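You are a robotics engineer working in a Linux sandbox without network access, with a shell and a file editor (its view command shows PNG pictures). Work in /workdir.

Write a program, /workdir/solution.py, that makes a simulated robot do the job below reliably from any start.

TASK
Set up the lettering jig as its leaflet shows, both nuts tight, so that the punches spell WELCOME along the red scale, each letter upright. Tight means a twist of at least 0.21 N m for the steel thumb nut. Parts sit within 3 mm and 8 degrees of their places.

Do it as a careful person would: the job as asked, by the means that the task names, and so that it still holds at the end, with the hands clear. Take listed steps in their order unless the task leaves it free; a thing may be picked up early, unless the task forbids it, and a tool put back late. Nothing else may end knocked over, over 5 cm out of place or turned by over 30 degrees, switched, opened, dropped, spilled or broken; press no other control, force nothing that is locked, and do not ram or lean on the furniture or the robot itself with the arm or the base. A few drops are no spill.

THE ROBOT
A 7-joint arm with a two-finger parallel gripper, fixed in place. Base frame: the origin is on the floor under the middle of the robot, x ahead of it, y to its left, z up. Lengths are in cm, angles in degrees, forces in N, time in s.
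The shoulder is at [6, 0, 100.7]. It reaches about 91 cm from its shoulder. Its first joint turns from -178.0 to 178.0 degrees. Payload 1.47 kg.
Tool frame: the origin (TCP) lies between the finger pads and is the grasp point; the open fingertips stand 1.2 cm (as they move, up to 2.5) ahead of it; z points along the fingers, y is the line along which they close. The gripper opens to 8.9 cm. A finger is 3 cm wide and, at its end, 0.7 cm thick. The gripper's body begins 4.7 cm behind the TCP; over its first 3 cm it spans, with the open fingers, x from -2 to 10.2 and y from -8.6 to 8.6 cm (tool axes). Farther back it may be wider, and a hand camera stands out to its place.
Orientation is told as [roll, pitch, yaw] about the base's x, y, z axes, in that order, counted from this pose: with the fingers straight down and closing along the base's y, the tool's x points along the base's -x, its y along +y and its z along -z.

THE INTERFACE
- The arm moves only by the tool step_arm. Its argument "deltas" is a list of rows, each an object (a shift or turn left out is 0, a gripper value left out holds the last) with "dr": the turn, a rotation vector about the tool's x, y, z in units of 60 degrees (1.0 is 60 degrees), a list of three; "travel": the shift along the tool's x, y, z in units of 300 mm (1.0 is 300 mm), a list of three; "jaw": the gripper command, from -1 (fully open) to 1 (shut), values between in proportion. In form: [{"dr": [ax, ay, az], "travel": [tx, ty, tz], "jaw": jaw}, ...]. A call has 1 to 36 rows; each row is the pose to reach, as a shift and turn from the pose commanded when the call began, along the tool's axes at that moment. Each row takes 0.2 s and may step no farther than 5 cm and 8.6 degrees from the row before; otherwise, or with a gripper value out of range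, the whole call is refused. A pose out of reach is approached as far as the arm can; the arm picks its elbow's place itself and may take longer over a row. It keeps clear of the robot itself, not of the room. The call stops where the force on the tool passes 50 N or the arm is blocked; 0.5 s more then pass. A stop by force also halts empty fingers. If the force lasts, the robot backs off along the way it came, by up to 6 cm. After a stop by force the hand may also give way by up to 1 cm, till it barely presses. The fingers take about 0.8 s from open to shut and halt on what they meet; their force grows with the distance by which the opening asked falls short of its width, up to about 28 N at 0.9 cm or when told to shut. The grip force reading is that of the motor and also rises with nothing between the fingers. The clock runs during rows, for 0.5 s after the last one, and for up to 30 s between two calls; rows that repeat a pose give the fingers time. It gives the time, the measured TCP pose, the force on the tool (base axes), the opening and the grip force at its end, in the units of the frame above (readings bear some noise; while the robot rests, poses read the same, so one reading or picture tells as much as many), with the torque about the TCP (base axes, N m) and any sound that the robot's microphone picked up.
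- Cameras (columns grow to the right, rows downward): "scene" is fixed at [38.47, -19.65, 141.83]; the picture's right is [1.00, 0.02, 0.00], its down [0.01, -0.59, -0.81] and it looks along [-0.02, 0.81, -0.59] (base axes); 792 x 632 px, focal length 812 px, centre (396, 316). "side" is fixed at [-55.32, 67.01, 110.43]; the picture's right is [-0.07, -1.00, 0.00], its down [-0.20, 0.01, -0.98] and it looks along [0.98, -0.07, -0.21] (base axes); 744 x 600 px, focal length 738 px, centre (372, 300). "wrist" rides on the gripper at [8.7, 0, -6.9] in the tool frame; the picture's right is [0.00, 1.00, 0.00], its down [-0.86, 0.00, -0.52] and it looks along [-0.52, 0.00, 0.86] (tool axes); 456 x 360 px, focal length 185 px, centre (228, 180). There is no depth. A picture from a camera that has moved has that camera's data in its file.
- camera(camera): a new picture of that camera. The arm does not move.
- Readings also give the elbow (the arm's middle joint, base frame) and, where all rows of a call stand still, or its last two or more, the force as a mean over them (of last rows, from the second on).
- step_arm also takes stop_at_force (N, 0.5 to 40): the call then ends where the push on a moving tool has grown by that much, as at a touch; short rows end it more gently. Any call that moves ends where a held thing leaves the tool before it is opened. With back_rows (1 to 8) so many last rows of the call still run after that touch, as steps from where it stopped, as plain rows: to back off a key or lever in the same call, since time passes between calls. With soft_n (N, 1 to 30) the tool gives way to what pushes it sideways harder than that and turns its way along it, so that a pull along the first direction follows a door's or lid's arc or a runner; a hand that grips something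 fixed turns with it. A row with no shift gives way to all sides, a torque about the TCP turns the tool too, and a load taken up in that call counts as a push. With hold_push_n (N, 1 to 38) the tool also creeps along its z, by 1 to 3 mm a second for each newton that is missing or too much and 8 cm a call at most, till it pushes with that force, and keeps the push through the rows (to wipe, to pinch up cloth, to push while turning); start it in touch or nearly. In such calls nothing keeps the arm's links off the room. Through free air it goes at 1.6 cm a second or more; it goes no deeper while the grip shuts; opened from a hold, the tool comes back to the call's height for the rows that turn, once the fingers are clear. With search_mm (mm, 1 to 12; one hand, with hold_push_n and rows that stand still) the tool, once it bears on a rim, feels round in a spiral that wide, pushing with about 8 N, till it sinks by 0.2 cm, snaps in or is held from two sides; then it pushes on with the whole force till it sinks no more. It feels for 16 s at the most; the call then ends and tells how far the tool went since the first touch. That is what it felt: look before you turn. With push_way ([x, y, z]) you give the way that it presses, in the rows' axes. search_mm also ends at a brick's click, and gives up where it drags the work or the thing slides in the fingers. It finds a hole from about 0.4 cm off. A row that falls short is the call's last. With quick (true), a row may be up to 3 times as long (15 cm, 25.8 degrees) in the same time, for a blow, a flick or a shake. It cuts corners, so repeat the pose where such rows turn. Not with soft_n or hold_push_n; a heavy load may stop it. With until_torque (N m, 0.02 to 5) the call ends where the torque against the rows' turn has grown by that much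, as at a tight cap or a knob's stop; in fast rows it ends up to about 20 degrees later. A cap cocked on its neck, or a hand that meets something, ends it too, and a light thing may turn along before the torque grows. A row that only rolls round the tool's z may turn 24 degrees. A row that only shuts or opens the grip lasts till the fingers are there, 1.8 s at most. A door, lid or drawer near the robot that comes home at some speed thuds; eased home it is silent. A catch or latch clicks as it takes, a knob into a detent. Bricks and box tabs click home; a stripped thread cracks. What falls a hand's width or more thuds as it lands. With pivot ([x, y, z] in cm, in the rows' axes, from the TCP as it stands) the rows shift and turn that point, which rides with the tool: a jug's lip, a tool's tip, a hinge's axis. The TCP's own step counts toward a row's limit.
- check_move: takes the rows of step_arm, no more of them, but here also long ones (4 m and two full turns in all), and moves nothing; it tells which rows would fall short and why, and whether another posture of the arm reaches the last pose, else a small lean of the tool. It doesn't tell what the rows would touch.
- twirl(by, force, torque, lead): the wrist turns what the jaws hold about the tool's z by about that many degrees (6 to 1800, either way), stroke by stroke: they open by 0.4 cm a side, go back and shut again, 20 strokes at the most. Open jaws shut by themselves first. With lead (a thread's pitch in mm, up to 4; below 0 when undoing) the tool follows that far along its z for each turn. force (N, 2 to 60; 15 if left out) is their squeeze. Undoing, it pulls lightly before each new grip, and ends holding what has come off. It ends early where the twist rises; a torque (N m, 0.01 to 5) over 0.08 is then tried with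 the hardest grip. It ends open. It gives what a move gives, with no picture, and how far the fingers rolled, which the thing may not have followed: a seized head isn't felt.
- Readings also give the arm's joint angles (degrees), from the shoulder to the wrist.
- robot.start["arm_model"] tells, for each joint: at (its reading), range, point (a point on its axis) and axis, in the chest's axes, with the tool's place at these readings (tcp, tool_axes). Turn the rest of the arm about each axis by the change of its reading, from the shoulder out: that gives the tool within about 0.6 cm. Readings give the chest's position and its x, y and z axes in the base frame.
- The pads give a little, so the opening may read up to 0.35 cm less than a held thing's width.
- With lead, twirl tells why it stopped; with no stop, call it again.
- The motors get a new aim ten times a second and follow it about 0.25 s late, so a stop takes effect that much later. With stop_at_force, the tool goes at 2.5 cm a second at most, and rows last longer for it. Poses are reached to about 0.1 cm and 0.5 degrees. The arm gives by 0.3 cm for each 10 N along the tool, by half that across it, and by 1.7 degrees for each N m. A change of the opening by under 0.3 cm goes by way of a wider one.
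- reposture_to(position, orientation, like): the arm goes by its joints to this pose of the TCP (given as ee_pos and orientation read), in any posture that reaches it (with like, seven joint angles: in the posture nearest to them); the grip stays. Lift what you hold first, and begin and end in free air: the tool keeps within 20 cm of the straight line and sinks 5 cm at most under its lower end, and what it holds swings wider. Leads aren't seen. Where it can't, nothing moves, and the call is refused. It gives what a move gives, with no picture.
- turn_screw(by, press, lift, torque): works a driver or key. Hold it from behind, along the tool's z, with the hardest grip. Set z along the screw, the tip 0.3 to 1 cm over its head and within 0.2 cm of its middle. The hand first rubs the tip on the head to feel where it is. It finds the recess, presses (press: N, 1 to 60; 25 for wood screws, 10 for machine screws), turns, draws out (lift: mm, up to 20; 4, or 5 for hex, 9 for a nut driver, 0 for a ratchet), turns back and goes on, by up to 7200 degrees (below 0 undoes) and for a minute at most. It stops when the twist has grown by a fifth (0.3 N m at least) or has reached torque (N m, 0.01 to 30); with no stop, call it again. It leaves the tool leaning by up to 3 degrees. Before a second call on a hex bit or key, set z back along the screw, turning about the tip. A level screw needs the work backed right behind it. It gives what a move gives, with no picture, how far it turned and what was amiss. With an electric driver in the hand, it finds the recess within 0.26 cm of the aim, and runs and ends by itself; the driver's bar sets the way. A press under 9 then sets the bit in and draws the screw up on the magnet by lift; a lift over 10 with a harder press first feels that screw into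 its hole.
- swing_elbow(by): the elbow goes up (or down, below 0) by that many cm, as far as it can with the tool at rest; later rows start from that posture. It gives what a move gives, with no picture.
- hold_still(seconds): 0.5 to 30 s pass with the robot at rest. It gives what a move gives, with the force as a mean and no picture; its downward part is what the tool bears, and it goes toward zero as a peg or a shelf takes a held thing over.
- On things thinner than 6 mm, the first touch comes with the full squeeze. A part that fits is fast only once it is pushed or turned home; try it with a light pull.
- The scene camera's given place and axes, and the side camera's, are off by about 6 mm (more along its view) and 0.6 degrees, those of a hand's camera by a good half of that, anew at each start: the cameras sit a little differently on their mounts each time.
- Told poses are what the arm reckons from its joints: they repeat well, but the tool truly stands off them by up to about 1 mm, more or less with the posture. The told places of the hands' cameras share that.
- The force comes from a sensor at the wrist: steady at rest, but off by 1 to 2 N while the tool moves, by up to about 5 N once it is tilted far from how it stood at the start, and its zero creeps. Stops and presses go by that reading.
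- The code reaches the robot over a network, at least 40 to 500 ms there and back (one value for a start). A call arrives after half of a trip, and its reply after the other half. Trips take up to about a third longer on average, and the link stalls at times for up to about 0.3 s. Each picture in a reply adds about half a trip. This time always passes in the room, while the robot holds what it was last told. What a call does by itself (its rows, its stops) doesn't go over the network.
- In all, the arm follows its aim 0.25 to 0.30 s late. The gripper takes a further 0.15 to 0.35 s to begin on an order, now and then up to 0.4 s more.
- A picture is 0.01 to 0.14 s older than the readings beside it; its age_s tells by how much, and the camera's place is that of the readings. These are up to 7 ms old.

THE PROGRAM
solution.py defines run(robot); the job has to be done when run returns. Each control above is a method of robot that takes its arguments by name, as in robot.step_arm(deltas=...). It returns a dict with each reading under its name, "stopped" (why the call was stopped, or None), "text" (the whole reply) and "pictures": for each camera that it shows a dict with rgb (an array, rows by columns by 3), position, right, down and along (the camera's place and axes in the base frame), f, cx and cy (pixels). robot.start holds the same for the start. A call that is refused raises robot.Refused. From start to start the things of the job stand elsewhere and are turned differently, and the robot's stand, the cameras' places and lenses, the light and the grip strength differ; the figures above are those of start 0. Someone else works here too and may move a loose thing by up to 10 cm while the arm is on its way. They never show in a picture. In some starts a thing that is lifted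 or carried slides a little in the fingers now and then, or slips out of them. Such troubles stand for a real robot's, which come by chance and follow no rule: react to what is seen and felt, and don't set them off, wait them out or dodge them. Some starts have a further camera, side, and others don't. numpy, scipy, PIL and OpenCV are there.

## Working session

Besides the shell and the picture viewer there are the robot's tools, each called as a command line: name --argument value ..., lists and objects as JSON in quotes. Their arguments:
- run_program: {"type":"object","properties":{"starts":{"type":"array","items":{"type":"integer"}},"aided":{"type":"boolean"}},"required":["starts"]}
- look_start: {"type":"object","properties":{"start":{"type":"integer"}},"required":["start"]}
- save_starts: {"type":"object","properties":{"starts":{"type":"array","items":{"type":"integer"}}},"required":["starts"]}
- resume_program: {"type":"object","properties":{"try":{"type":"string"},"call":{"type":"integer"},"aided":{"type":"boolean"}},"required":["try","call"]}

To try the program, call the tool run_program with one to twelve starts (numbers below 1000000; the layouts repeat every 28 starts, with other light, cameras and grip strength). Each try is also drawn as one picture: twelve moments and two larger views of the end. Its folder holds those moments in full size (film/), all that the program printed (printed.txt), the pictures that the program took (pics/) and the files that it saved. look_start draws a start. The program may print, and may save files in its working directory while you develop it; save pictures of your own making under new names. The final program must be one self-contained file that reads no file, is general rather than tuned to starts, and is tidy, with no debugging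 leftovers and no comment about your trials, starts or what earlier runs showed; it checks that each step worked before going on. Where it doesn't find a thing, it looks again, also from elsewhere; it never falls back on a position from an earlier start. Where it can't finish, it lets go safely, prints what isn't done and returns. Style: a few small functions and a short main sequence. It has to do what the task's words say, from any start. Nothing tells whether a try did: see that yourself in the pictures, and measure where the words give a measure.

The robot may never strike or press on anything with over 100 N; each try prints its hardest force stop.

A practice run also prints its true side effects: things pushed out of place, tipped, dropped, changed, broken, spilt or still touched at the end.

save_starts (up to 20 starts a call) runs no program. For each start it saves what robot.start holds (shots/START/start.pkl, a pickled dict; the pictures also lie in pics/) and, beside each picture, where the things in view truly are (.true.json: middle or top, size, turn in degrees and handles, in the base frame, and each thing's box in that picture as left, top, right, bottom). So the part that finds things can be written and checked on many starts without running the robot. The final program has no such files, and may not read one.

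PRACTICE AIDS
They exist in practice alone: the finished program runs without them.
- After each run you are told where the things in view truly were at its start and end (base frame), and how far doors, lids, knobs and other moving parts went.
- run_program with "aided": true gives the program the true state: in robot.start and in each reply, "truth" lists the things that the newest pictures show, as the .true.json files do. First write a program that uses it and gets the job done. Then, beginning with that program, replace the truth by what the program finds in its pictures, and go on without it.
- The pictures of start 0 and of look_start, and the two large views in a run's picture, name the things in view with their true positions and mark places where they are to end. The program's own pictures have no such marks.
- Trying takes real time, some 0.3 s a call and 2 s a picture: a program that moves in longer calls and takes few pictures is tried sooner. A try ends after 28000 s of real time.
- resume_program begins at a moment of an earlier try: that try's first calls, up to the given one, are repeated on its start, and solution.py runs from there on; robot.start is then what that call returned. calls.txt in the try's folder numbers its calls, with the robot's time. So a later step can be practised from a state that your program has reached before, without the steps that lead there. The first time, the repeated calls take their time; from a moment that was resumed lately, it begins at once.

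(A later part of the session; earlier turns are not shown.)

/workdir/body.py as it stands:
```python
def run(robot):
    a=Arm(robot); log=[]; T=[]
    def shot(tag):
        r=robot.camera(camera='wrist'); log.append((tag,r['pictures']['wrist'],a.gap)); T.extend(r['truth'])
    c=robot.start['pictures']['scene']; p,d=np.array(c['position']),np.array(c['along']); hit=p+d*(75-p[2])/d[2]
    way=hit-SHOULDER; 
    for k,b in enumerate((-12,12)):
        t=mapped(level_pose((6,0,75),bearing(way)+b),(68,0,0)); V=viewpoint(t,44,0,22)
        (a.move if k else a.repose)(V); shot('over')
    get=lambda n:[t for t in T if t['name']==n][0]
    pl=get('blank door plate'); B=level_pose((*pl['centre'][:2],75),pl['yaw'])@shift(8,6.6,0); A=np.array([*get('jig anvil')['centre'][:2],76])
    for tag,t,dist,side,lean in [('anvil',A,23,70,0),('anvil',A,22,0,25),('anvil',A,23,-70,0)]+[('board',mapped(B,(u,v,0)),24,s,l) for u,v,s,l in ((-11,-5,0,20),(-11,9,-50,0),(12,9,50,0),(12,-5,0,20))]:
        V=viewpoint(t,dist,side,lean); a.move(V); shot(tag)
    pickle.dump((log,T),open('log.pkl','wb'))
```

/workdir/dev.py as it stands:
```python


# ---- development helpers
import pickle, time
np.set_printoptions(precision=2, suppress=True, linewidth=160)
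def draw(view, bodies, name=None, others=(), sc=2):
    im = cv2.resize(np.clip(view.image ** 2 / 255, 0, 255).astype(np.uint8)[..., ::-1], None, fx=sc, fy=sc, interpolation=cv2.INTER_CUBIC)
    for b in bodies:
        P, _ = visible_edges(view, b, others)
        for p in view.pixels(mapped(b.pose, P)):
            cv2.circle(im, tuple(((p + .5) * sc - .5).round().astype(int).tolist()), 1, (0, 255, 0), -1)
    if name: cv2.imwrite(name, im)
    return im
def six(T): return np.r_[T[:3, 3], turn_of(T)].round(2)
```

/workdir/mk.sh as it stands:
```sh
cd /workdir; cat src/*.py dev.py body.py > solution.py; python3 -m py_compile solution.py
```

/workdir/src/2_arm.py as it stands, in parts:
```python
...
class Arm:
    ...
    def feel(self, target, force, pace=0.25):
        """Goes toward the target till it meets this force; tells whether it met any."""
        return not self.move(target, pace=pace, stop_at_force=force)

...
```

run_program --starts '[29,30,31,32,33,34,35,36,38,39,40,41]' --aided true

```text
start 29: the program ran to its end; ended at 25 s after 18 calls; force stops 0; side effects: none; picture: runs/021_start29/film.png
truly, at the start (base frame, cm): blank door plate middle [43.2, 27.0, 75.9], turned -45.0 degrees; blue guide bar middle [47.9, 31.6, 76.6], turned -45.0 degrees; black spacer middle [60.6, 36.1, 75.2], turned 27.0 degrees; black spacer middle [37.4, 24.8, 74.7], turned 79.0 degrees; green letter punch middle [49.2, 40.3, 78.4], turned -45.0 degrees; red letter punch middle [52.3, 37.2, 78.4], turned -45.0 degrees; red letter punch middle [55.4, 34.0, 78.4], turned -45.0 degrees; yellow letter punch middle [58.5, 30.9, 78.4], turned -45.0 degrees; purple letter punch middle [61.6, 27.8, 78.4], turned -45.0 degrees; orange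 letter punch middle [67.8, 21.6, 78.4], turned -45.0 degrees; blue letter punch middle [70.9, 18.4, 78.4], turned -45.0 degrees; steel thumb nut middle [66.2, 15.1, 75.4], turned -92.0 degrees; steel thumb nut middle [58.8, 6.5, 75.1], turned 91.0 degrees; white letter punch middle [46.1, 43.4, 78.4], turned -45.0 degrees; punch board middle [53.6, 26.0, 75.5], turned -45.0 degrees; jig anvil middle [31.8, 53.7, 77.3], turned -45.0 degrees
truly, at the end (base frame, cm): blank door plate middle [43.2, 27.0, 75.9], turned -45.0 degrees; blue guide bar middle [47.9, 31.6, 76.6], turned -45.0 degrees; black spacer middle [60.6, 36.1, 75.2], turned 27.0 degrees; black spacer middle [37.4, 24.8, 74.7], turned 79.0 degrees; green letter punch middle [49.2, 40.3, 78.4], turned -45.0 degrees; red letter punch middle [52.3, 37.2, 78.4], turned -45.0 degrees; red letter punch middle [55.4, 34.0, 78.4], turned -45.0 degrees; yellow letter punch middle [58.5, 30.9, 78.4], turned -45.0 degrees; purple letter punch middle [61.6, 27.8, 78.4], turned -45.0 degrees; orange letter punch middle [67.8, 21.6, 78.4], turned -45.0 degrees; blue letter punch middle [70.9, 18.4, 78.4], turned -45.0 degrees; steel thumb nut middle [66.2, 15.1, 75.4], turned -92.0 degrees; steel thumb nut middle [58.8, 6.5, 75.1], turned 91.0 degrees; pink letter punch middle [64.7, 24.7, 78.4], turned -45.0 degrees; punch board middle [53.6, 26.0, 75.5], turned -45.0 degrees; white letter punch middle [46.1, 43.4, 78.4], turned -45.0 degrees

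start 30: the program crashed; ended at 7 s after 4 calls; force stops 0; side effects: none; picture: runs/021_start30/film.png
truly, at the start (base frame, cm): blank door plate middle [30.8, 41.7, 75.9], turned -45.0 degrees; blue guide bar middle [39.0, 42.6, 76.6], turned 117.0 degrees; black spacer middle [34.4, 27.8, 74.7], turned -112.0 degrees; black spacer middle [45.1, 26.9, 75.5], turned 30.0 degrees; green letter punch middle [36.6, 55.0, 78.4], turned -45.0 degrees; red letter punch middle [39.8, 51.9, 78.4], turned -45.0 degrees; red letter punch middle [42.9, 48.8, 78.4], turned -45.0 degrees; yellow letter punch middle [46.0, 45.7, 78.4], turned -45.0 degrees; purple letter punch middle [49.1, 42.6, 78.4], turned -45.0 degrees; orange letter punch middle [55.4, 36.4, 78.4], turned -45.0 degrees; blue letter punch middle [58.5, 33.4, 78.4], turned -45.0 degrees; steel thumb nut middle [50.3, 29.7, 75.4], turned -136.0 degrees; steel thumb nut middle [18.6, 44.9, 74.6], turned -153.0 degrees; pink letter punch middle [52.3, 39.5, 78.4], turned -45.0 degrees; punch board middle [41.1, 40.7, 75.5], turned -45.0 degrees; bag of polishing chalk middle [61.7, 45.2, 74.7]
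truly, at the end (base frame, cm): blank door plate middle [30.8, 41.7, 75.9], turned -45.0 degrees; blue guide bar middle [39.0, 42.6, 76.6], turned 117.0 degrees; black spacer middle [34.4, 27.8, 74.7], turned -112.0 degrees; black spacer middle [45.1, 26.9, 75.5], turned 30.0 degrees; green letter punch middle [36.6, 55.0, 78.4], turned -45.0 degrees; red letter punch middle [39.8, 51.9, 78.4], turned -45.0 degrees; red letter punch middle [42.9, 48.8, 78.4], turned -45.0 degrees; yellow letter punch middle [46.0, 45.7, 78.4], turned -45.0 degrees; purple letter punch middle [49.1, 42.6, 78.4], turned -45.0 degrees; orange letter punch middle [55.4, 36.4, 78.4], turned -45.0 degrees; blue letter punch middle [58.5, 33.4, 78.4], turned -45.0 degrees; steel thumb nut middle [50.3, 29.7, 75.4], turned -136.0 degrees; steel thumb nut middle [18.6, 44.9, 74.6], turned -153.0 degrees; white letter punch middle [33.5, 58.1, 78.4], turned -45.0 degrees; pink letter punch middle [52.3, 39.5, 78.4], turned -45.0 degrees; punch board middle [41.1, 40.7, 75.5], turned -45.0 degrees
Traceback (most recent call last):
  File "solution.py", line 450, in run
    pl=get('blank door plate'); B=level_pose((*pl['centre'][:2],75),pl['yaw'])@shift(8,6.6,0); A=np.array([*get('jig anvil')['centre'][:2],76])
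                                                                                                            ~~~^^^^^^^^^^^^^
  File "solution.py", line 449, in <lambda>
    get=lambda n:[t for t in T if t['name']==n][0]
                 ~~~~~~~~~~~~~~~~~~~~~~~~~~~~~~^^^
IndexError: list index out of range

start 31: the program crashed; ended at 7 s after 4 calls; force stops 0; side effects: none; picture: runs/021_start31/film.png
truly, at the start (base frame, cm): blank door plate middle [44.6, 34.9, 75.9], turned -45.0 degrees; blue guide bar middle [39.4, 34.2, 75.3], turned -45.0 degrees; black spacer middle [59.1, 33.5, 75.5], turned 101.0 degrees; black spacer middle [58.4, 27.6, 75.5], turned 27.0 degrees; green letter punch middle [50.4, 48.3, 78.4], turned -45.0 degrees; red letter punch middle [53.6, 45.2, 78.4], turned -45.0 degrees; red letter punch middle [56.7, 42.1, 78.4], turned -45.0 degrees; yellow letter punch middle [59.8, 39.0, 78.4], turned -45.0 degrees; purple letter punch middle [62.9, 35.9, 78.4], turned -45.0 degrees; orange letter punch middle [69.2, 29.7, 78.4], turned -45.0 degrees; blue letter punch middle [72.3, 26.6, 78.4], turned -45.0 degrees; steel thumb nut middle [53.8, 38.6, 75.4], turned -46.0 degrees; steel thumb nut middle [60.8, 15.2, 75.4], turned -59.0 degrees; punch board middle [54.9, 34.0, 75.5], turned -45.0 degrees
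truly, at the end (base frame, cm): blank door plate middle [44.6, 34.9, 75.9], turned -45.0 degrees; blue guide bar middle [39.4, 34.2, 75.3], turned -45.0 degrees; black spacer middle [59.1, 33.5, 75.5], turned 101.0 degrees; black spacer middle [58.4, 27.6, 75.5], turned 27.0 degrees; green letter punch middle [50.4, 48.3, 78.4], turned -45.0 degrees; red letter punch middle [53.6, 45.2, 78.4], turned -45.0 degrees; red letter punch middle [56.7, 42.1, 78.4], turned -45.0 degrees; yellow letter punch middle [59.8, 39.0, 78.4], turned -45.0 degrees; purple letter punch middle [62.9, 35.9, 78.4], turned -45.0 degrees; orange letter punch middle [69.2, 29.7, 78.4], turned -45.0 degrees; blue letter punch middle [72.3, 26.6, 78.4], turned -45.0 degrees; steel thumb nut middle [53.8, 38.6, 75.4], turned -46.0 degrees; steel thumb nut middle [60.8, 15.2, 75.4], turned -59.0 degrees; white letter punch middle [47.3, 51.3, 78.4], turned -45.0 degrees; punch board middle [54.9, 34.0, 75.5], turned -45.0 degrees; pink letter punch middle [66.1, 32.8, 78.4], turned -45.0 degrees
Traceback (most recent call last):
  File "solution.py", line 450, in run
    pl=get('blank door plate'); B=level_pose((*pl['centre'][:2],75),pl['yaw'])@shift(8,6.6,0); A=np.array([*get('jig anvil')['centre'][:2],76])
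                                                                                                            ~~~^^^^^^^^^^^^^
  File "solution.py", line 449, in <lambda>
    get=lambda n:[t for t in T if t['name']==n][0]
                 ~~~~~~~~~~~~~~~~~~~~~~~~~~~~~~^^^
IndexError: list index out of range

start 32: the program ran to its end; ended at 29 s after 18 calls; force stops 0; side effects: none; picture: runs/021_start32/film.png
truly, at the start (base frame, cm): blank door plate middle [39.9, 37.1, 75.9], turned -45.0 degrees; blue guide bar middle [44.5, 41.7, 76.6], turned -45.0 degrees; black spacer middle [50.6, 26.5, 75.5], turned 158.0 degrees; black spacer middle [63.4, 23.1, 75.5], turned -45.0 degrees; green letter punch middle [45.8, 50.4, 78.4], turned -45.0 degrees; red letter punch middle [48.9, 47.3, 78.4], turned -45.0 degrees; red letter punch middle [52.0, 44.1, 78.4], turned -45.0 degrees; yellow letter punch middle [55.1, 41.0, 78.4], turned -45.0 degrees; purple letter punch middle [58.3, 37.9, 78.4], turned -45.0 degrees; orange letter punch middle [64.5, 31.7, 78.4], turned -45.0 degrees; blue letter punch middle [67.6, 28.6, 78.4], turned -45.0 degrees; steel thumb nut middle [57.8, 33.6, 75.4], turned -43.0 degrees; steel thumb nut middle [52.0, 19.9, 75.1], turned 74.0 degrees; jig anvil middle [28.3, 64.4, 77.3], turned -45.0 degrees; white letter punch middle [42.7, 53.5, 78.4], turned -45.0 degrees
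truly, at the end (base frame, cm): blank door plate middle [39.9, 37.1, 75.9], turned -45.0 degrees; blue guide bar middle [44.5, 41.7, 76.6], turned -45.0 degrees; black spacer middle [50.6, 26.5, 75.5], turned 158.0 degrees; black spacer middle [63.4, 23.1, 75.5], turned -45.0 degrees; green letter punch middle [45.8, 50.4, 78.4], turned -45.0 degrees; red letter punch middle [48.9, 47.3, 78.4], turned -45.0 degrees; red letter punch middle [52.0, 44.1, 78.4], turned -45.0 degrees; yellow letter punch middle [55.1, 41.0, 78.4], turned -45.0 degrees; purple letter punch middle [58.3, 37.9, 78.4], turned -45.0 degrees; orange letter punch middle [64.5, 31.7, 78.4], turned -45.0 degrees; blue letter punch middle [67.6, 28.6, 78.4], turned -45.0 degrees; steel thumb nut middle [57.8, 33.6, 75.4], turned -43.0 degrees; steel thumb nut middle [52.0, 19.9, 75.1], turned 74.0 degrees; pink letter punch middle [61.4, 34.8, 78.4], turned -45.0 degrees; punch board middle [50.2, 36.1, 75.5], turned -45.0 degrees; bag of polishing chalk middle [72.3, 41.7, 74.7]

start 33: the program crashed; ended at 6 s after 4 calls; force stops 0; side effects: none; picture: runs/021_start33/film.png
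truly, at the start (base frame, cm): blank door plate middle [32.8, 30.0, 75.9], turned -45.0 degrees; blue guide bar middle [30.7, 24.8, 74.8], turned -43.0 degrees; black spacer middle [48.1, 19.7, 75.5], turned -171.0 degrees; black spacer middle [38.2, 33.5, 75.5], turned 170.0 degrees; green letter punch middle [38.7, 43.3, 78.4], turned -45.0 degrees; red letter punch middle [41.8, 40.2, 78.4], turned -45.0 degrees; red letter punch middle [45.0, 37.1, 78.4], turned -45.0 degrees; yellow letter punch middle [48.1, 34.0, 78.4], turned -45.0 degrees; purple letter punch middle [51.2, 30.9, 78.4], turned -45.0 degrees; orange letter punch middle [57.4, 24.6, 78.4], turned -45.0 degrees; blue letter punch middle [60.5, 21.5, 78.4], turned -45.0 degrees; steel thumb nut middle [43.9, 44.9, 74.7], turned -50.0 degrees; steel thumb nut middle [40.3, 17.0, 74.8], turned -111.0 degrees; pink letter punch middle [54.3, 27.7, 78.4], turned -45.0 degrees; punch board middle [43.1, 29.0, 75.5], turned -45.0 degrees; white letter punch middle [35.6, 46.4, 78.4], turned -45.0 degrees
truly, at the end (base frame, cm): blank door plate middle [32.8, 30.0, 75.9], turned -45.0 degrees; blue guide bar middle [30.7, 24.8, 74.8], turned -43.0 degrees; black spacer middle [48.1, 19.7, 75.5], turned -171.0 degrees; black spacer middle [38.2, 33.5, 75.5], turned 170.0 degrees; green letter punch middle [38.7, 43.3, 78.4], turned -45.0 degrees; red letter punch middle [41.8, 40.2, 78.4], turned -45.0 degrees; red letter punch middle [45.0, 37.1, 78.4], turned -45.0 degrees; yellow letter punch middle [48.1, 34.0, 78.4], turned -45.0 degrees; purple letter punch middle [51.2, 30.9, 78.4], turned -45.0 degrees; orange letter punch middle [57.4, 24.6, 78.4], turned -45.0 degrees; blue letter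 punch middle [60.5, 21.5, 78.4], turned -45.0 degrees; steel thumb nut middle [43.9, 44.9, 74.7], turned -50.0 degrees; steel thumb nut middle [40.3, 17.0, 74.8], turned -111.0 degrees; white letter punch middle [35.6, 46.4, 78.4], turned -45.0 degrees; pink letter punch middle [54.3, 27.7, 78.4], turned -45.0 degrees; punch board middle [43.1, 29.0, 75.5], turned -45.0 degrees
Traceback (most recent call last):
  File "solution.py", line 450, in run
    pl=get('blank door plate'); B=level_pose((*pl['centre'][:2],75),pl['yaw'])@shift(8,6.6,0); A=np.array([*get('jig anvil')['centre'][:2],76])
                                                                                                            ~~~^^^^^^^^^^^^^
  File "solution.py", line 449, in <lambda>
    get=lambda n:[t for t in T if t['name']==n][0]
                 ~~~~~~~~~~~~~~~~~~~~~~~~~~~~~~^^^
IndexError: list index out of range

start 34: the program ran to its end; ended at 25 s after 18 calls; force stops 0; side effects: none; picture: runs/021_start34/film.png
truly, at the start (base frame, cm): blank door plate middle [37.7, 43.3, 75.9], turned -45.0 degrees; blue guide bar middle [42.3, 48.0, 76.6], turned -45.0 degrees; black spacer middle [45.1, 30.7, 75.1], turned -55.0 degrees; black spacer middle [61.3, 29.4, 75.5], turned -45.0 degrees; green letter punch middle [43.6, 56.6, 78.4], turned -45.0 degrees; red letter punch middle [46.7, 53.5, 78.4], turned -45.0 degrees; red letter punch middle [49.8, 50.4, 78.4], turned -45.0 degrees; yellow letter punch middle [52.9, 47.3, 78.4], turned -45.0 degrees; purple letter punch middle [56.0, 44.2, 78.4], turned -45.0 degrees; orange letter punch middle [62.3, 38.0, 78.4], turned -45.0 degrees; blue letter punch middle [65.4, 34.9, 78.4], turned -45.0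 degrees; steel thumb nut middle [51.3, 36.5, 75.4], turned 15.0 degrees; steel thumb nut middle [47.5, 23.7, 74.6], turned -162.0 degrees; punch board middle [48.0, 42.3, 75.5], turned -45.0 degrees; pink letter punch middle [59.2, 41.1, 78.4], turned -45.0 degrees; white letter punch middle [40.4, 59.7, 78.4], turned -45.0 degrees
truly, at the end (base frame, cm): blank door plate middle [37.7, 43.3, 75.9], turned -45.0 degrees; blue guide bar middle [42.3, 48.0, 76.6], turned -45.0 degrees; black spacer middle [45.1, 30.7, 75.1], turned -55.0 degrees; black spacer middle [61.3, 29.4, 75.5], turned -45.0 degrees; green letter punch middle [43.6, 56.6, 78.4], turned -45.0 degrees; red letter punch middle [46.7, 53.5, 78.4], turned -45.0 degrees; red letter punch middle [49.8, 50.4, 78.4], turned -45.0 degrees; yellow letter punch middle [52.9, 47.3, 78.4], turned -45.0 degrees; purple letter punch middle [56.0, 44.2, 78.4], turned -45.0 degrees; orange letter punch middle [62.3, 38.0, 78.4], turned -45.0 degrees; blue letter punch middle [65.4, 34.9, 78.4], turned -45.0 degrees; steel thumb nut middle [51.3, 36.5, 75.4], turned 15.0 degrees; steel thumb nut middle [47.5, 23.7, 74.6], turned -162.0 degrees; pink letter punch middle [59.2, 41.1, 78.4], turned -45.0 degrees; punch board middle [48.0, 42.3, 75.5], turned -45.0 degrees; bag of polishing chalk middle [68.8, 45.2, 74.7]

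start 35: the program ran to its end; ended at 26 s after 18 calls; force stops 0; side effects: none; picture: runs/021_start35/film.png
truly, at the start (base frame, cm): blank door plate middle [43.6, 41.2, 75.9], turned -45.0 degrees; blue guide bar middle [37.3, 41.5, 75.2], turned 135.0 degrees; black spacer middle [55.2, 32.2, 75.5], turned 124.0 degrees; black spacer middle [59.8, 30.1, 75.5], turned 159.0 degrees; green letter punch middle [49.6, 54.5, 78.4], turned -45.0 degrees; red letter punch middle [52.7, 51.4, 78.4], turned -45.0 degrees; red letter punch middle [55.8, 48.3, 78.4], turned -45.0 degrees; yellow letter punch middle [58.9, 45.2, 78.4], turned -45.0 degrees; purple letter punch middle [62.0, 42.1, 78.4], turned -45.0 degrees; orange letter punch middle [68.2, 35.8, 78.4], turned -45.0 degrees; blue letter punch middle [71.3, 32.7, 78.4], turned -45.0 degrees; steel thumb nut middle [49.7, 25.6, 74.6], turned -158.0 degrees; steel thumb nut middle [67.5, 29.5, 75.4], turned -7.0 degrees; white letter punch middle [46.5, 57.6, 78.4], turned -45.0 degrees; punch board middle [53.9, 40.2, 75.5], turned -45.0 degrees; pink letter punch middle [65.1, 38.9, 78.4], turned -45.0 degrees
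truly, at the end (base frame, cm): blank door plate middle [43.6, 41.2, 75.9], turned -45.0 degrees; blue guide bar middle [37.3, 41.5, 75.2], turned 135.0 degrees; black spacer middle [55.2, 32.2, 75.5], turned 124.0 degrees; black spacer middle [59.8, 30.1, 75.5], turned 159.0 degrees; green letter punch middle [49.6, 54.5, 78.4], turned -45.0 degrees; red letter punch middle [52.7, 51.4, 78.4], turned -45.0 degrees; red letter punch middle [55.8, 48.3, 78.4], turned -45.0 degrees; yellow letter punch middle [58.9, 45.2, 78.4], turned -45.0 degrees; purple letter punch middle [62.0, 42.1, 78.4], turned -45.0 degrees; orange letter punch middle [68.2, 35.8, 78.4], turned -45.0 degrees; blue letter punch middle [71.3, 32.7, 78.4], turned -45.0 degrees; steel thumb nut middle [49.7, 25.6, 74.6], turned -158.0 degrees; steel thumb nut middle [67.5, 29.5, 75.4], turned -7.0 degrees; pink letter punch middle [65.1, 38.9, 78.4], turned -45.0 degrees; punch board middle [53.9, 40.2, 75.5], turned -45.0 degrees; bag of polishing chalk middle [75.9, 45.2, 74.7]

start 36: the program crashed; ended at 7 s after 4 calls; force stops 0; side effects: none; picture: runs/021_start36/film.png
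truly, at the start (base frame, cm): blank door plate middle [39.9, 30.0, 75.9], turned -45.0 degrees; blue guide bar middle [44.5, 34.6, 76.6], turned -45.0 degrees; black spacer middle [59.7, 12.7, 75.5], turned -179.0 degrees; black spacer middle [44.3, 19.0, 74.7], turned 137.0 degrees; green letter punch middle [45.8, 43.3, 78.4], turned -45.0 degrees; red letter punch middle [48.9, 40.2, 78.4], turned -45.0 degrees; red letter punch middle [52.0, 37.1, 78.4], turned -45.0 degrees; yellow letter punch middle [55.2, 33.9, 78.4], turned -45.0 degrees; purple letter punch middle [58.3, 30.8, 78.4], turned -45.0 degrees; orange letter punch middle [64.5, 24.6, 78.4], turned -45.0 degrees; blue letter punch middle [67.6, 21.5, 78.4], turned -45.0 degrees; steel thumb nut middle [52.1, 41.8, 75.0], turned -48.0 degrees; steel thumb nut middle [51.3, 10.4, 74.6], turned -130.0 degrees; punch board middle [50.2, 29.0, 75.5], turned -45.0 degrees; pink letter punch middle [61.4, 27.7, 78.4], turned -45.0 degrees; white letter punch middle [42.7, 46.4, 78.4], turned -45.0 degrees
truly, at the end (base frame, cm): blank door plate middle [39.9, 30.0, 75.9], turned -45.0 degrees; blue guide bar middle [44.5, 34.6, 76.6], turned -45.0 degrees; black spacer middle [59.7, 12.7, 75.5], turned -179.0 degrees; black spacer middle [44.3, 19.0, 74.7], turned 137.0 degrees; green letter punch middle [45.8, 43.3, 78.4], turned -45.0 degrees; red letter punch middle [48.9, 40.2, 78.4], turned -45.0 degrees; red letter punch middle [52.0, 37.1, 78.4], turned -45.0 degrees; yellow letter punch middle [55.2, 33.9, 78.4], turned -45.0 degrees; purple letter punch middle [58.3, 30.8, 78.4], turned -45.0 degrees; orange letter punch middle [64.5, 24.6, 78.4], turned -45.0 degrees; blue letter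 punch middle [67.6, 21.5, 78.4], turned -45.0 degrees; steel thumb nut middle [52.1, 41.8, 75.0], turned -48.0 degrees; steel thumb nut middle [51.3, 10.4, 74.6], turned -130.0 degrees; white letter punch middle [42.7, 46.4, 78.4], turned -45.0 degrees; punch board middle [50.2, 29.0, 75.5], turned -45.0 degrees; pink letter punch middle [61.4, 27.7, 78.4], turned -45.0 degrees
Traceback (most recent call last):
  File "solution.py", line 450, in run
    pl=get('blank door plate'); B=level_pose((*pl['centre'][:2],75),pl['yaw'])@shift(8,6.6,0); A=np.array([*get('jig anvil')['centre'][:2],76])
                                                                                                            ~~~^^^^^^^^^^^^^
  File "solution.py", line 449, in <lambda>
    get=lambda n:[t for t in T if t['name']==n][0]
                 ~~~~~~~~~~~~~~~~~~~~~~~~~~~~~~^^^
IndexError: list index out of range

start 38: the program ran to its end; ended at 23 s after 18 calls; force stops 0; side effects: none; picture: runs/021_start38/film.png
truly, at the start (base frame, cm): blank door plate middle [39.9, 37.1, 75.9], turned -45.0 degrees; blue guide bar middle [47.8, 36.4, 76.6], turned -44.0 degrees; black spacer middle [52.7, 24.1, 75.5], turned -59.0 degrees; black spacer middle [60.9, 42.2, 74.7], turned -74.0 degrees; green letter punch middle [45.8, 50.4, 78.4], turned -45.0 degrees; red letter punch middle [48.9, 47.3, 78.4], turned -45.0 degrees; red letter punch middle [52.0, 44.1, 78.4], turned -45.0 degrees; yellow letter punch middle [55.1, 41.0, 78.4], turned -45.0 degrees; purple letter punch middle [58.3, 37.9, 78.4], turned -45.0 degrees; orange letter punch middle [64.5, 31.7, 78.4], turned -45.0 degrees; blue letter punch middle [67.6, 28.6, 78.4], turned -45.0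 degrees; steel thumb nut middle [48.1, 53.0, 74.8], turned 125.0 degrees; steel thumb nut middle [44.7, 24.7, 74.6], turned 47.0 degrees; white letter punch middle [42.7, 53.5, 78.4], turned -45.0 degrees; jig anvil middle [28.3, 64.4, 77.3], turned -45.0 degrees; punch board middle [50.2, 36.1, 75.5], turned -45.0 degrees
truly, at the end (base frame, cm): blank door plate middle [39.9, 37.1, 75.9], turned -45.0 degrees; blue guide bar middle [47.8, 36.4, 76.6], turned -44.0 degrees; black spacer middle [52.7, 24.1, 75.5], turned -59.0 degrees; black spacer middle [60.9, 42.2, 74.7], turned -74.0 degrees; green letter punch middle [45.8, 50.4, 78.4], turned -45.0 degrees; red letter punch middle [48.9, 47.3, 78.4], turned -45.0 degrees; red letter punch middle [52.0, 44.1, 78.4], turned -45.0 degrees; yellow letter punch middle [55.1, 41.0, 78.4], turned -45.0 degrees; purple letter punch middle [58.3, 37.9, 78.4], turned -45.0 degrees; orange letter punch middle [64.5, 31.7, 78.4], turned -45.0 degrees; blue letter punch middle [67.6, 28.6, 78.4], turned -45.0 degrees; steel thumb nut middle [48.1, 53.0, 74.8], turned 125.0 degrees; steel thumb nut middle [44.7, 24.7, 74.6], turned 47.0 degrees; pink letter punch middle [61.4, 34.8, 78.4], turned -45.0 degrees; punch board middle [50.2, 36.1, 75.5], turned -45.0 degrees; white letter punch middle [42.7, 53.5, 78.4], turned -45.0 degrees

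start 39: the program crashed; ended at 7 s after 4 calls; force stops 0; side effects: none; picture: runs/021_start39/film.png
truly, at the start (base frame, cm): blank door plate middle [32.8, 37.1, 75.9], turned -45.0 degrees; blue guide bar middle [37.5, 41.7, 76.6], turned -45.0 degrees; black spacer middle [49.6, 21.0, 75.5], turned -56.0 degrees; black spacer middle [49.0, 34.3, 75.5], turned 121.0 degrees; green letter punch middle [38.7, 50.4, 78.4], turned -45.0 degrees; red letter punch middle [41.8, 47.3, 78.4], turned -45.0 degrees; red letter punch middle [45.0, 44.1, 78.4], turned -45.0 degrees; yellow letter punch middle [48.1, 41.0, 78.4], turned -45.0 degrees; purple letter punch middle [51.2, 37.9, 78.4], turned -45.0 degrees; orange letter punch middle [57.4, 31.7, 78.4], turned -45.0 degrees; blue letter punch middle [60.5, 28.6, 78.4], turned -45.0 degrees; steel thumb nut middle [48.4, 46.5, 74.6], turned 8.0 degrees; steel thumb nut middle [41.8, 20.3, 74.6], turned -169.0 degrees; pink letter punch middle [54.3, 34.8, 78.4], turned -45.0 degrees; punch board middle [43.1, 36.1, 75.5], turned -45.0 degrees; white letter punch middle [35.6, 53.5, 78.4], turned -45.0 degrees
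truly, at the end (base frame, cm): blank door plate middle [32.8, 37.1, 75.9], turned -45.0 degrees; blue guide bar middle [37.5, 41.7, 76.6], turned -45.0 degrees; black spacer middle [49.6, 21.0, 75.5], turned -56.0 degrees; black spacer middle [49.0, 34.3, 75.5], turned 121.0 degrees; green letter punch middle [38.7, 50.4, 78.4], turned -45.0 degrees; red letter punch middle [41.8, 47.3, 78.4], turned -45.0 degrees; red letter punch middle [45.0, 44.1, 78.4], turned -45.0 degrees; yellow letter punch middle [48.1, 41.0, 78.4], turned -45.0 degrees; purple letter punch middle [51.2, 37.9, 78.4], turned -45.0 degrees; orange letter punch middle [57.4, 31.7, 78.4], turned -45.0 degrees; blue letter punch middle [60.5, 28.6, 78.4], turned -45.0 degrees; steel thumb nut middle [48.4, 46.5, 74.6], turned 8.0 degrees; steel thumb nut middle [41.8, 20.3, 74.6], turned -169.0 degrees; white letter punch middle [35.6, 53.5, 78.4], turned -45.0 degrees; punch board middle [43.1, 36.1, 75.5], turned -45.0 degrees; pink letter punch middle [54.3, 34.8, 78.4], turned -45.0 degrees
Traceback (most recent call last):
  File "solution.py", line 450, in run
    pl=get('blank door plate'); B=level_pose((*pl['centre'][:2],75),pl['yaw'])@shift(8,6.6,0); A=np.array([*get('jig anvil')['centre'][:2],76])
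                                                                                                            ~~~^^^^^^^^^^^^^
  File "solution.py", line 449, in <lambda>
    get=lambda n:[t for t in T if t['name']==n][0]
                 ~~~~~~~~~~~~~~~~~~~~~~~~~~~~~~^^^
IndexError: list index out of range

start 40: the program crashed; ended at 6 s after 4 calls; force stops 0; side effects: none; picture: runs/021_start40/film.png
truly, at the start (base frame, cm): blank door plate middle [31.4, 37.3, 75.9], turned -44.0 degrees; blue guide bar middle [35.9, 42.1, 76.6], turned -44.0 degrees; black spacer middle [53.5, 44.1, 74.7], turned -59.0 degrees; black spacer middle [45.8, 21.4, 75.5], turned 74.0 degrees; green letter punch middle [37.0, 50.7, 78.4], turned -44.0 degrees; red letter punch middle [40.2, 47.7, 78.4], turned -44.0 degrees; red letter punch middle [43.4, 44.6, 78.4], turned -44.0 degrees; yellow letter punch middle [46.6, 41.6, 78.4], turned -44.0 degrees; purple letter punch middle [49.7, 38.6, 78.4], turned -44.0 degrees; orange letter punch middle [56.1, 32.5, 78.4], turned -44.0 degrees; blue letter punch middle [59.3, 29.5, 78.4], turned -44.0 degrees; steel thumb nut middle [42.8, 26.2, 75.4], turned 139.0 degrees; steel thumb nut middle [49.0, 17.7, 75.4], turned 85.0 degrees; pink letter punch middle [52.9, 35.5, 78.4], turned -44.0 degrees; punch board middle [41.7, 36.5, 75.5], turned -44.0 degrees; bag of polishing chalk middle [65.3, 41.7, 74.7]
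truly, at the end (base frame, cm): blank door plate middle [31.4, 37.3, 75.9], turned -44.0 degrees; blue guide bar middle [35.9, 42.1, 76.6], turned -44.0 degrees; black spacer middle [53.5, 44.1, 74.7], turned -59.0 degrees; black spacer middle [45.8, 21.4, 75.5], turned 74.0 degrees; green letter punch middle [37.0, 50.7, 78.4], turned -44.0 degrees; red letter punch middle [40.2, 47.7, 78.4], turned -44.0 degrees; red letter punch middle [43.4, 44.6, 78.4], turned -44.0 degrees; yellow letter punch middle [46.6, 41.6, 78.4], turned -44.0 degrees; purple letter punch middle [49.7, 38.6, 78.4], turned -44.0 degrees; orange letter punch middle [56.1, 32.5, 78.4], turned -44.0 degrees; blue letter punch middle [59.3, 29.5, 78.4], turned -44.0 degrees; steel thumb nut middle [42.8, 26.2, 75.4], turned 139.0 degrees; steel thumb nut middle [49.0, 17.7, 75.4], turned 85.0 degrees; white letter punch middle [33.8, 53.7, 78.4], turned -44.0 degrees; punch board middle [41.7, 36.5, 75.5], turned -44.0 degrees; pink letter punch middle [52.9, 35.5, 78.4], turned -44.0 degrees
Traceback (most recent call last):
  File "solution.py", line 450, in run
    pl=get('blank door plate'); B=level_pose((*pl['centre'][:2],75),pl['yaw'])@shift(8,6.6,0); A=np.array([*get('jig anvil')['centre'][:2],76])
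                                                                                                            ~~~^^^^^^^^^^^^^
  File "solution.py", line 449, in <lambda>
    get=lambda n:[t for t in T if t['name']==n][0]
                 ~~~~~~~~~~~~~~~~~~~~~~~~~~~~~~^^^
IndexError: list index out of range

start 41: the program ran to its end; ended at 27 s after 18 calls; force stops 0; side effects: none; picture: runs/021_start41/film.png
truly, at the start (base frame, cm): blank door plate middle [37.2, 39.8, 75.9], turned -39.0 degrees; blue guide bar middle [44.2, 38.6, 76.6], turned 141.0 degrees; black spacer middle [49.0, 28.8, 75.5], turned -177.0 degrees; black spacer middle [65.5, 38.8, 75.1], turned -138.0 degrees; green letter punch middle [41.6, 53.7, 78.4], turned -39.0 degrees; red letter punch middle [45.0, 50.9, 78.4], turned -39.0 degrees; red letter punch middle [48.5, 48.2, 78.4], turned -39.0 degrees; yellow letter punch middle [51.9, 45.4, 78.4], turned -39.0 degrees; purple letter punch middle [55.3, 42.7, 78.4], turned -39.0 degrees; orange letter punch middle [62.2, 37.2, 78.4], turned -39.0 degrees; blue letter punch middle [65.7, 34.4, 78.4], turned -39.0 degrees; steel thumb nut middle [55.0, 36.9, 75.4], turned -19.0 degrees; steel thumb nut middle [55.2, 25.9, 75.4], turned 9.0 degrees; jig anvil middle [24.7, 67.9, 77.3], turned -45.0 degrees; white letter punch middle [38.1, 56.4, 78.4], turned -39.0 degrees
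truly, at the end (base frame, cm): blank door plate middle [37.2, 39.8, 75.9], turned -39.0 degrees; blue guide bar middle [44.2, 38.6, 76.6], turned 141.0 degrees; black spacer middle [49.0, 28.8, 75.5], turned -177.0 degrees; black spacer middle [65.5, 38.8, 75.1], turned -138.0 degrees; green letter punch middle [41.6, 53.7, 78.4], turned -39.0 degrees; red letter punch middle [45.0, 50.9, 78.4], turned -39.0 degrees; red letter punch middle [48.5, 48.2, 78.4], turned -39.0 degrees; yellow letter punch middle [51.9, 45.4, 78.4], turned -39.0 degrees; purple letter punch middle [55.3, 42.7, 78.4], turned -39.0 degrees; orange letter punch middle [62.2, 37.2, 78.4], turned -39.0 degrees; blue letter punch middle [65.7, 34.4, 78.4], turned -39.0 degrees; steel thumb nut middle [55.0, 36.9, 75.4], turned -19.0 degrees; steel thumb nut middle [55.2, 25.9, 75.4], turned 9.0 degrees; pink letter punch middle [58.8, 39.9, 78.4], turned -39.0 degrees; punch board middle [47.5, 39.9, 75.5], turned -39.0 degrees; bag of polishing chalk middle [68.8, 45.2, 74.7]
```

```bash
cd /workdir && sed -i "s/A=np.array(\[\*get('jig anvil')\['centre'\]\[:2\],76\])/A=mapped(B,(-35.5,4.5,1))/" body.py && grep -c "35.5" body.py && sh mk.sh
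```

```text
1
```

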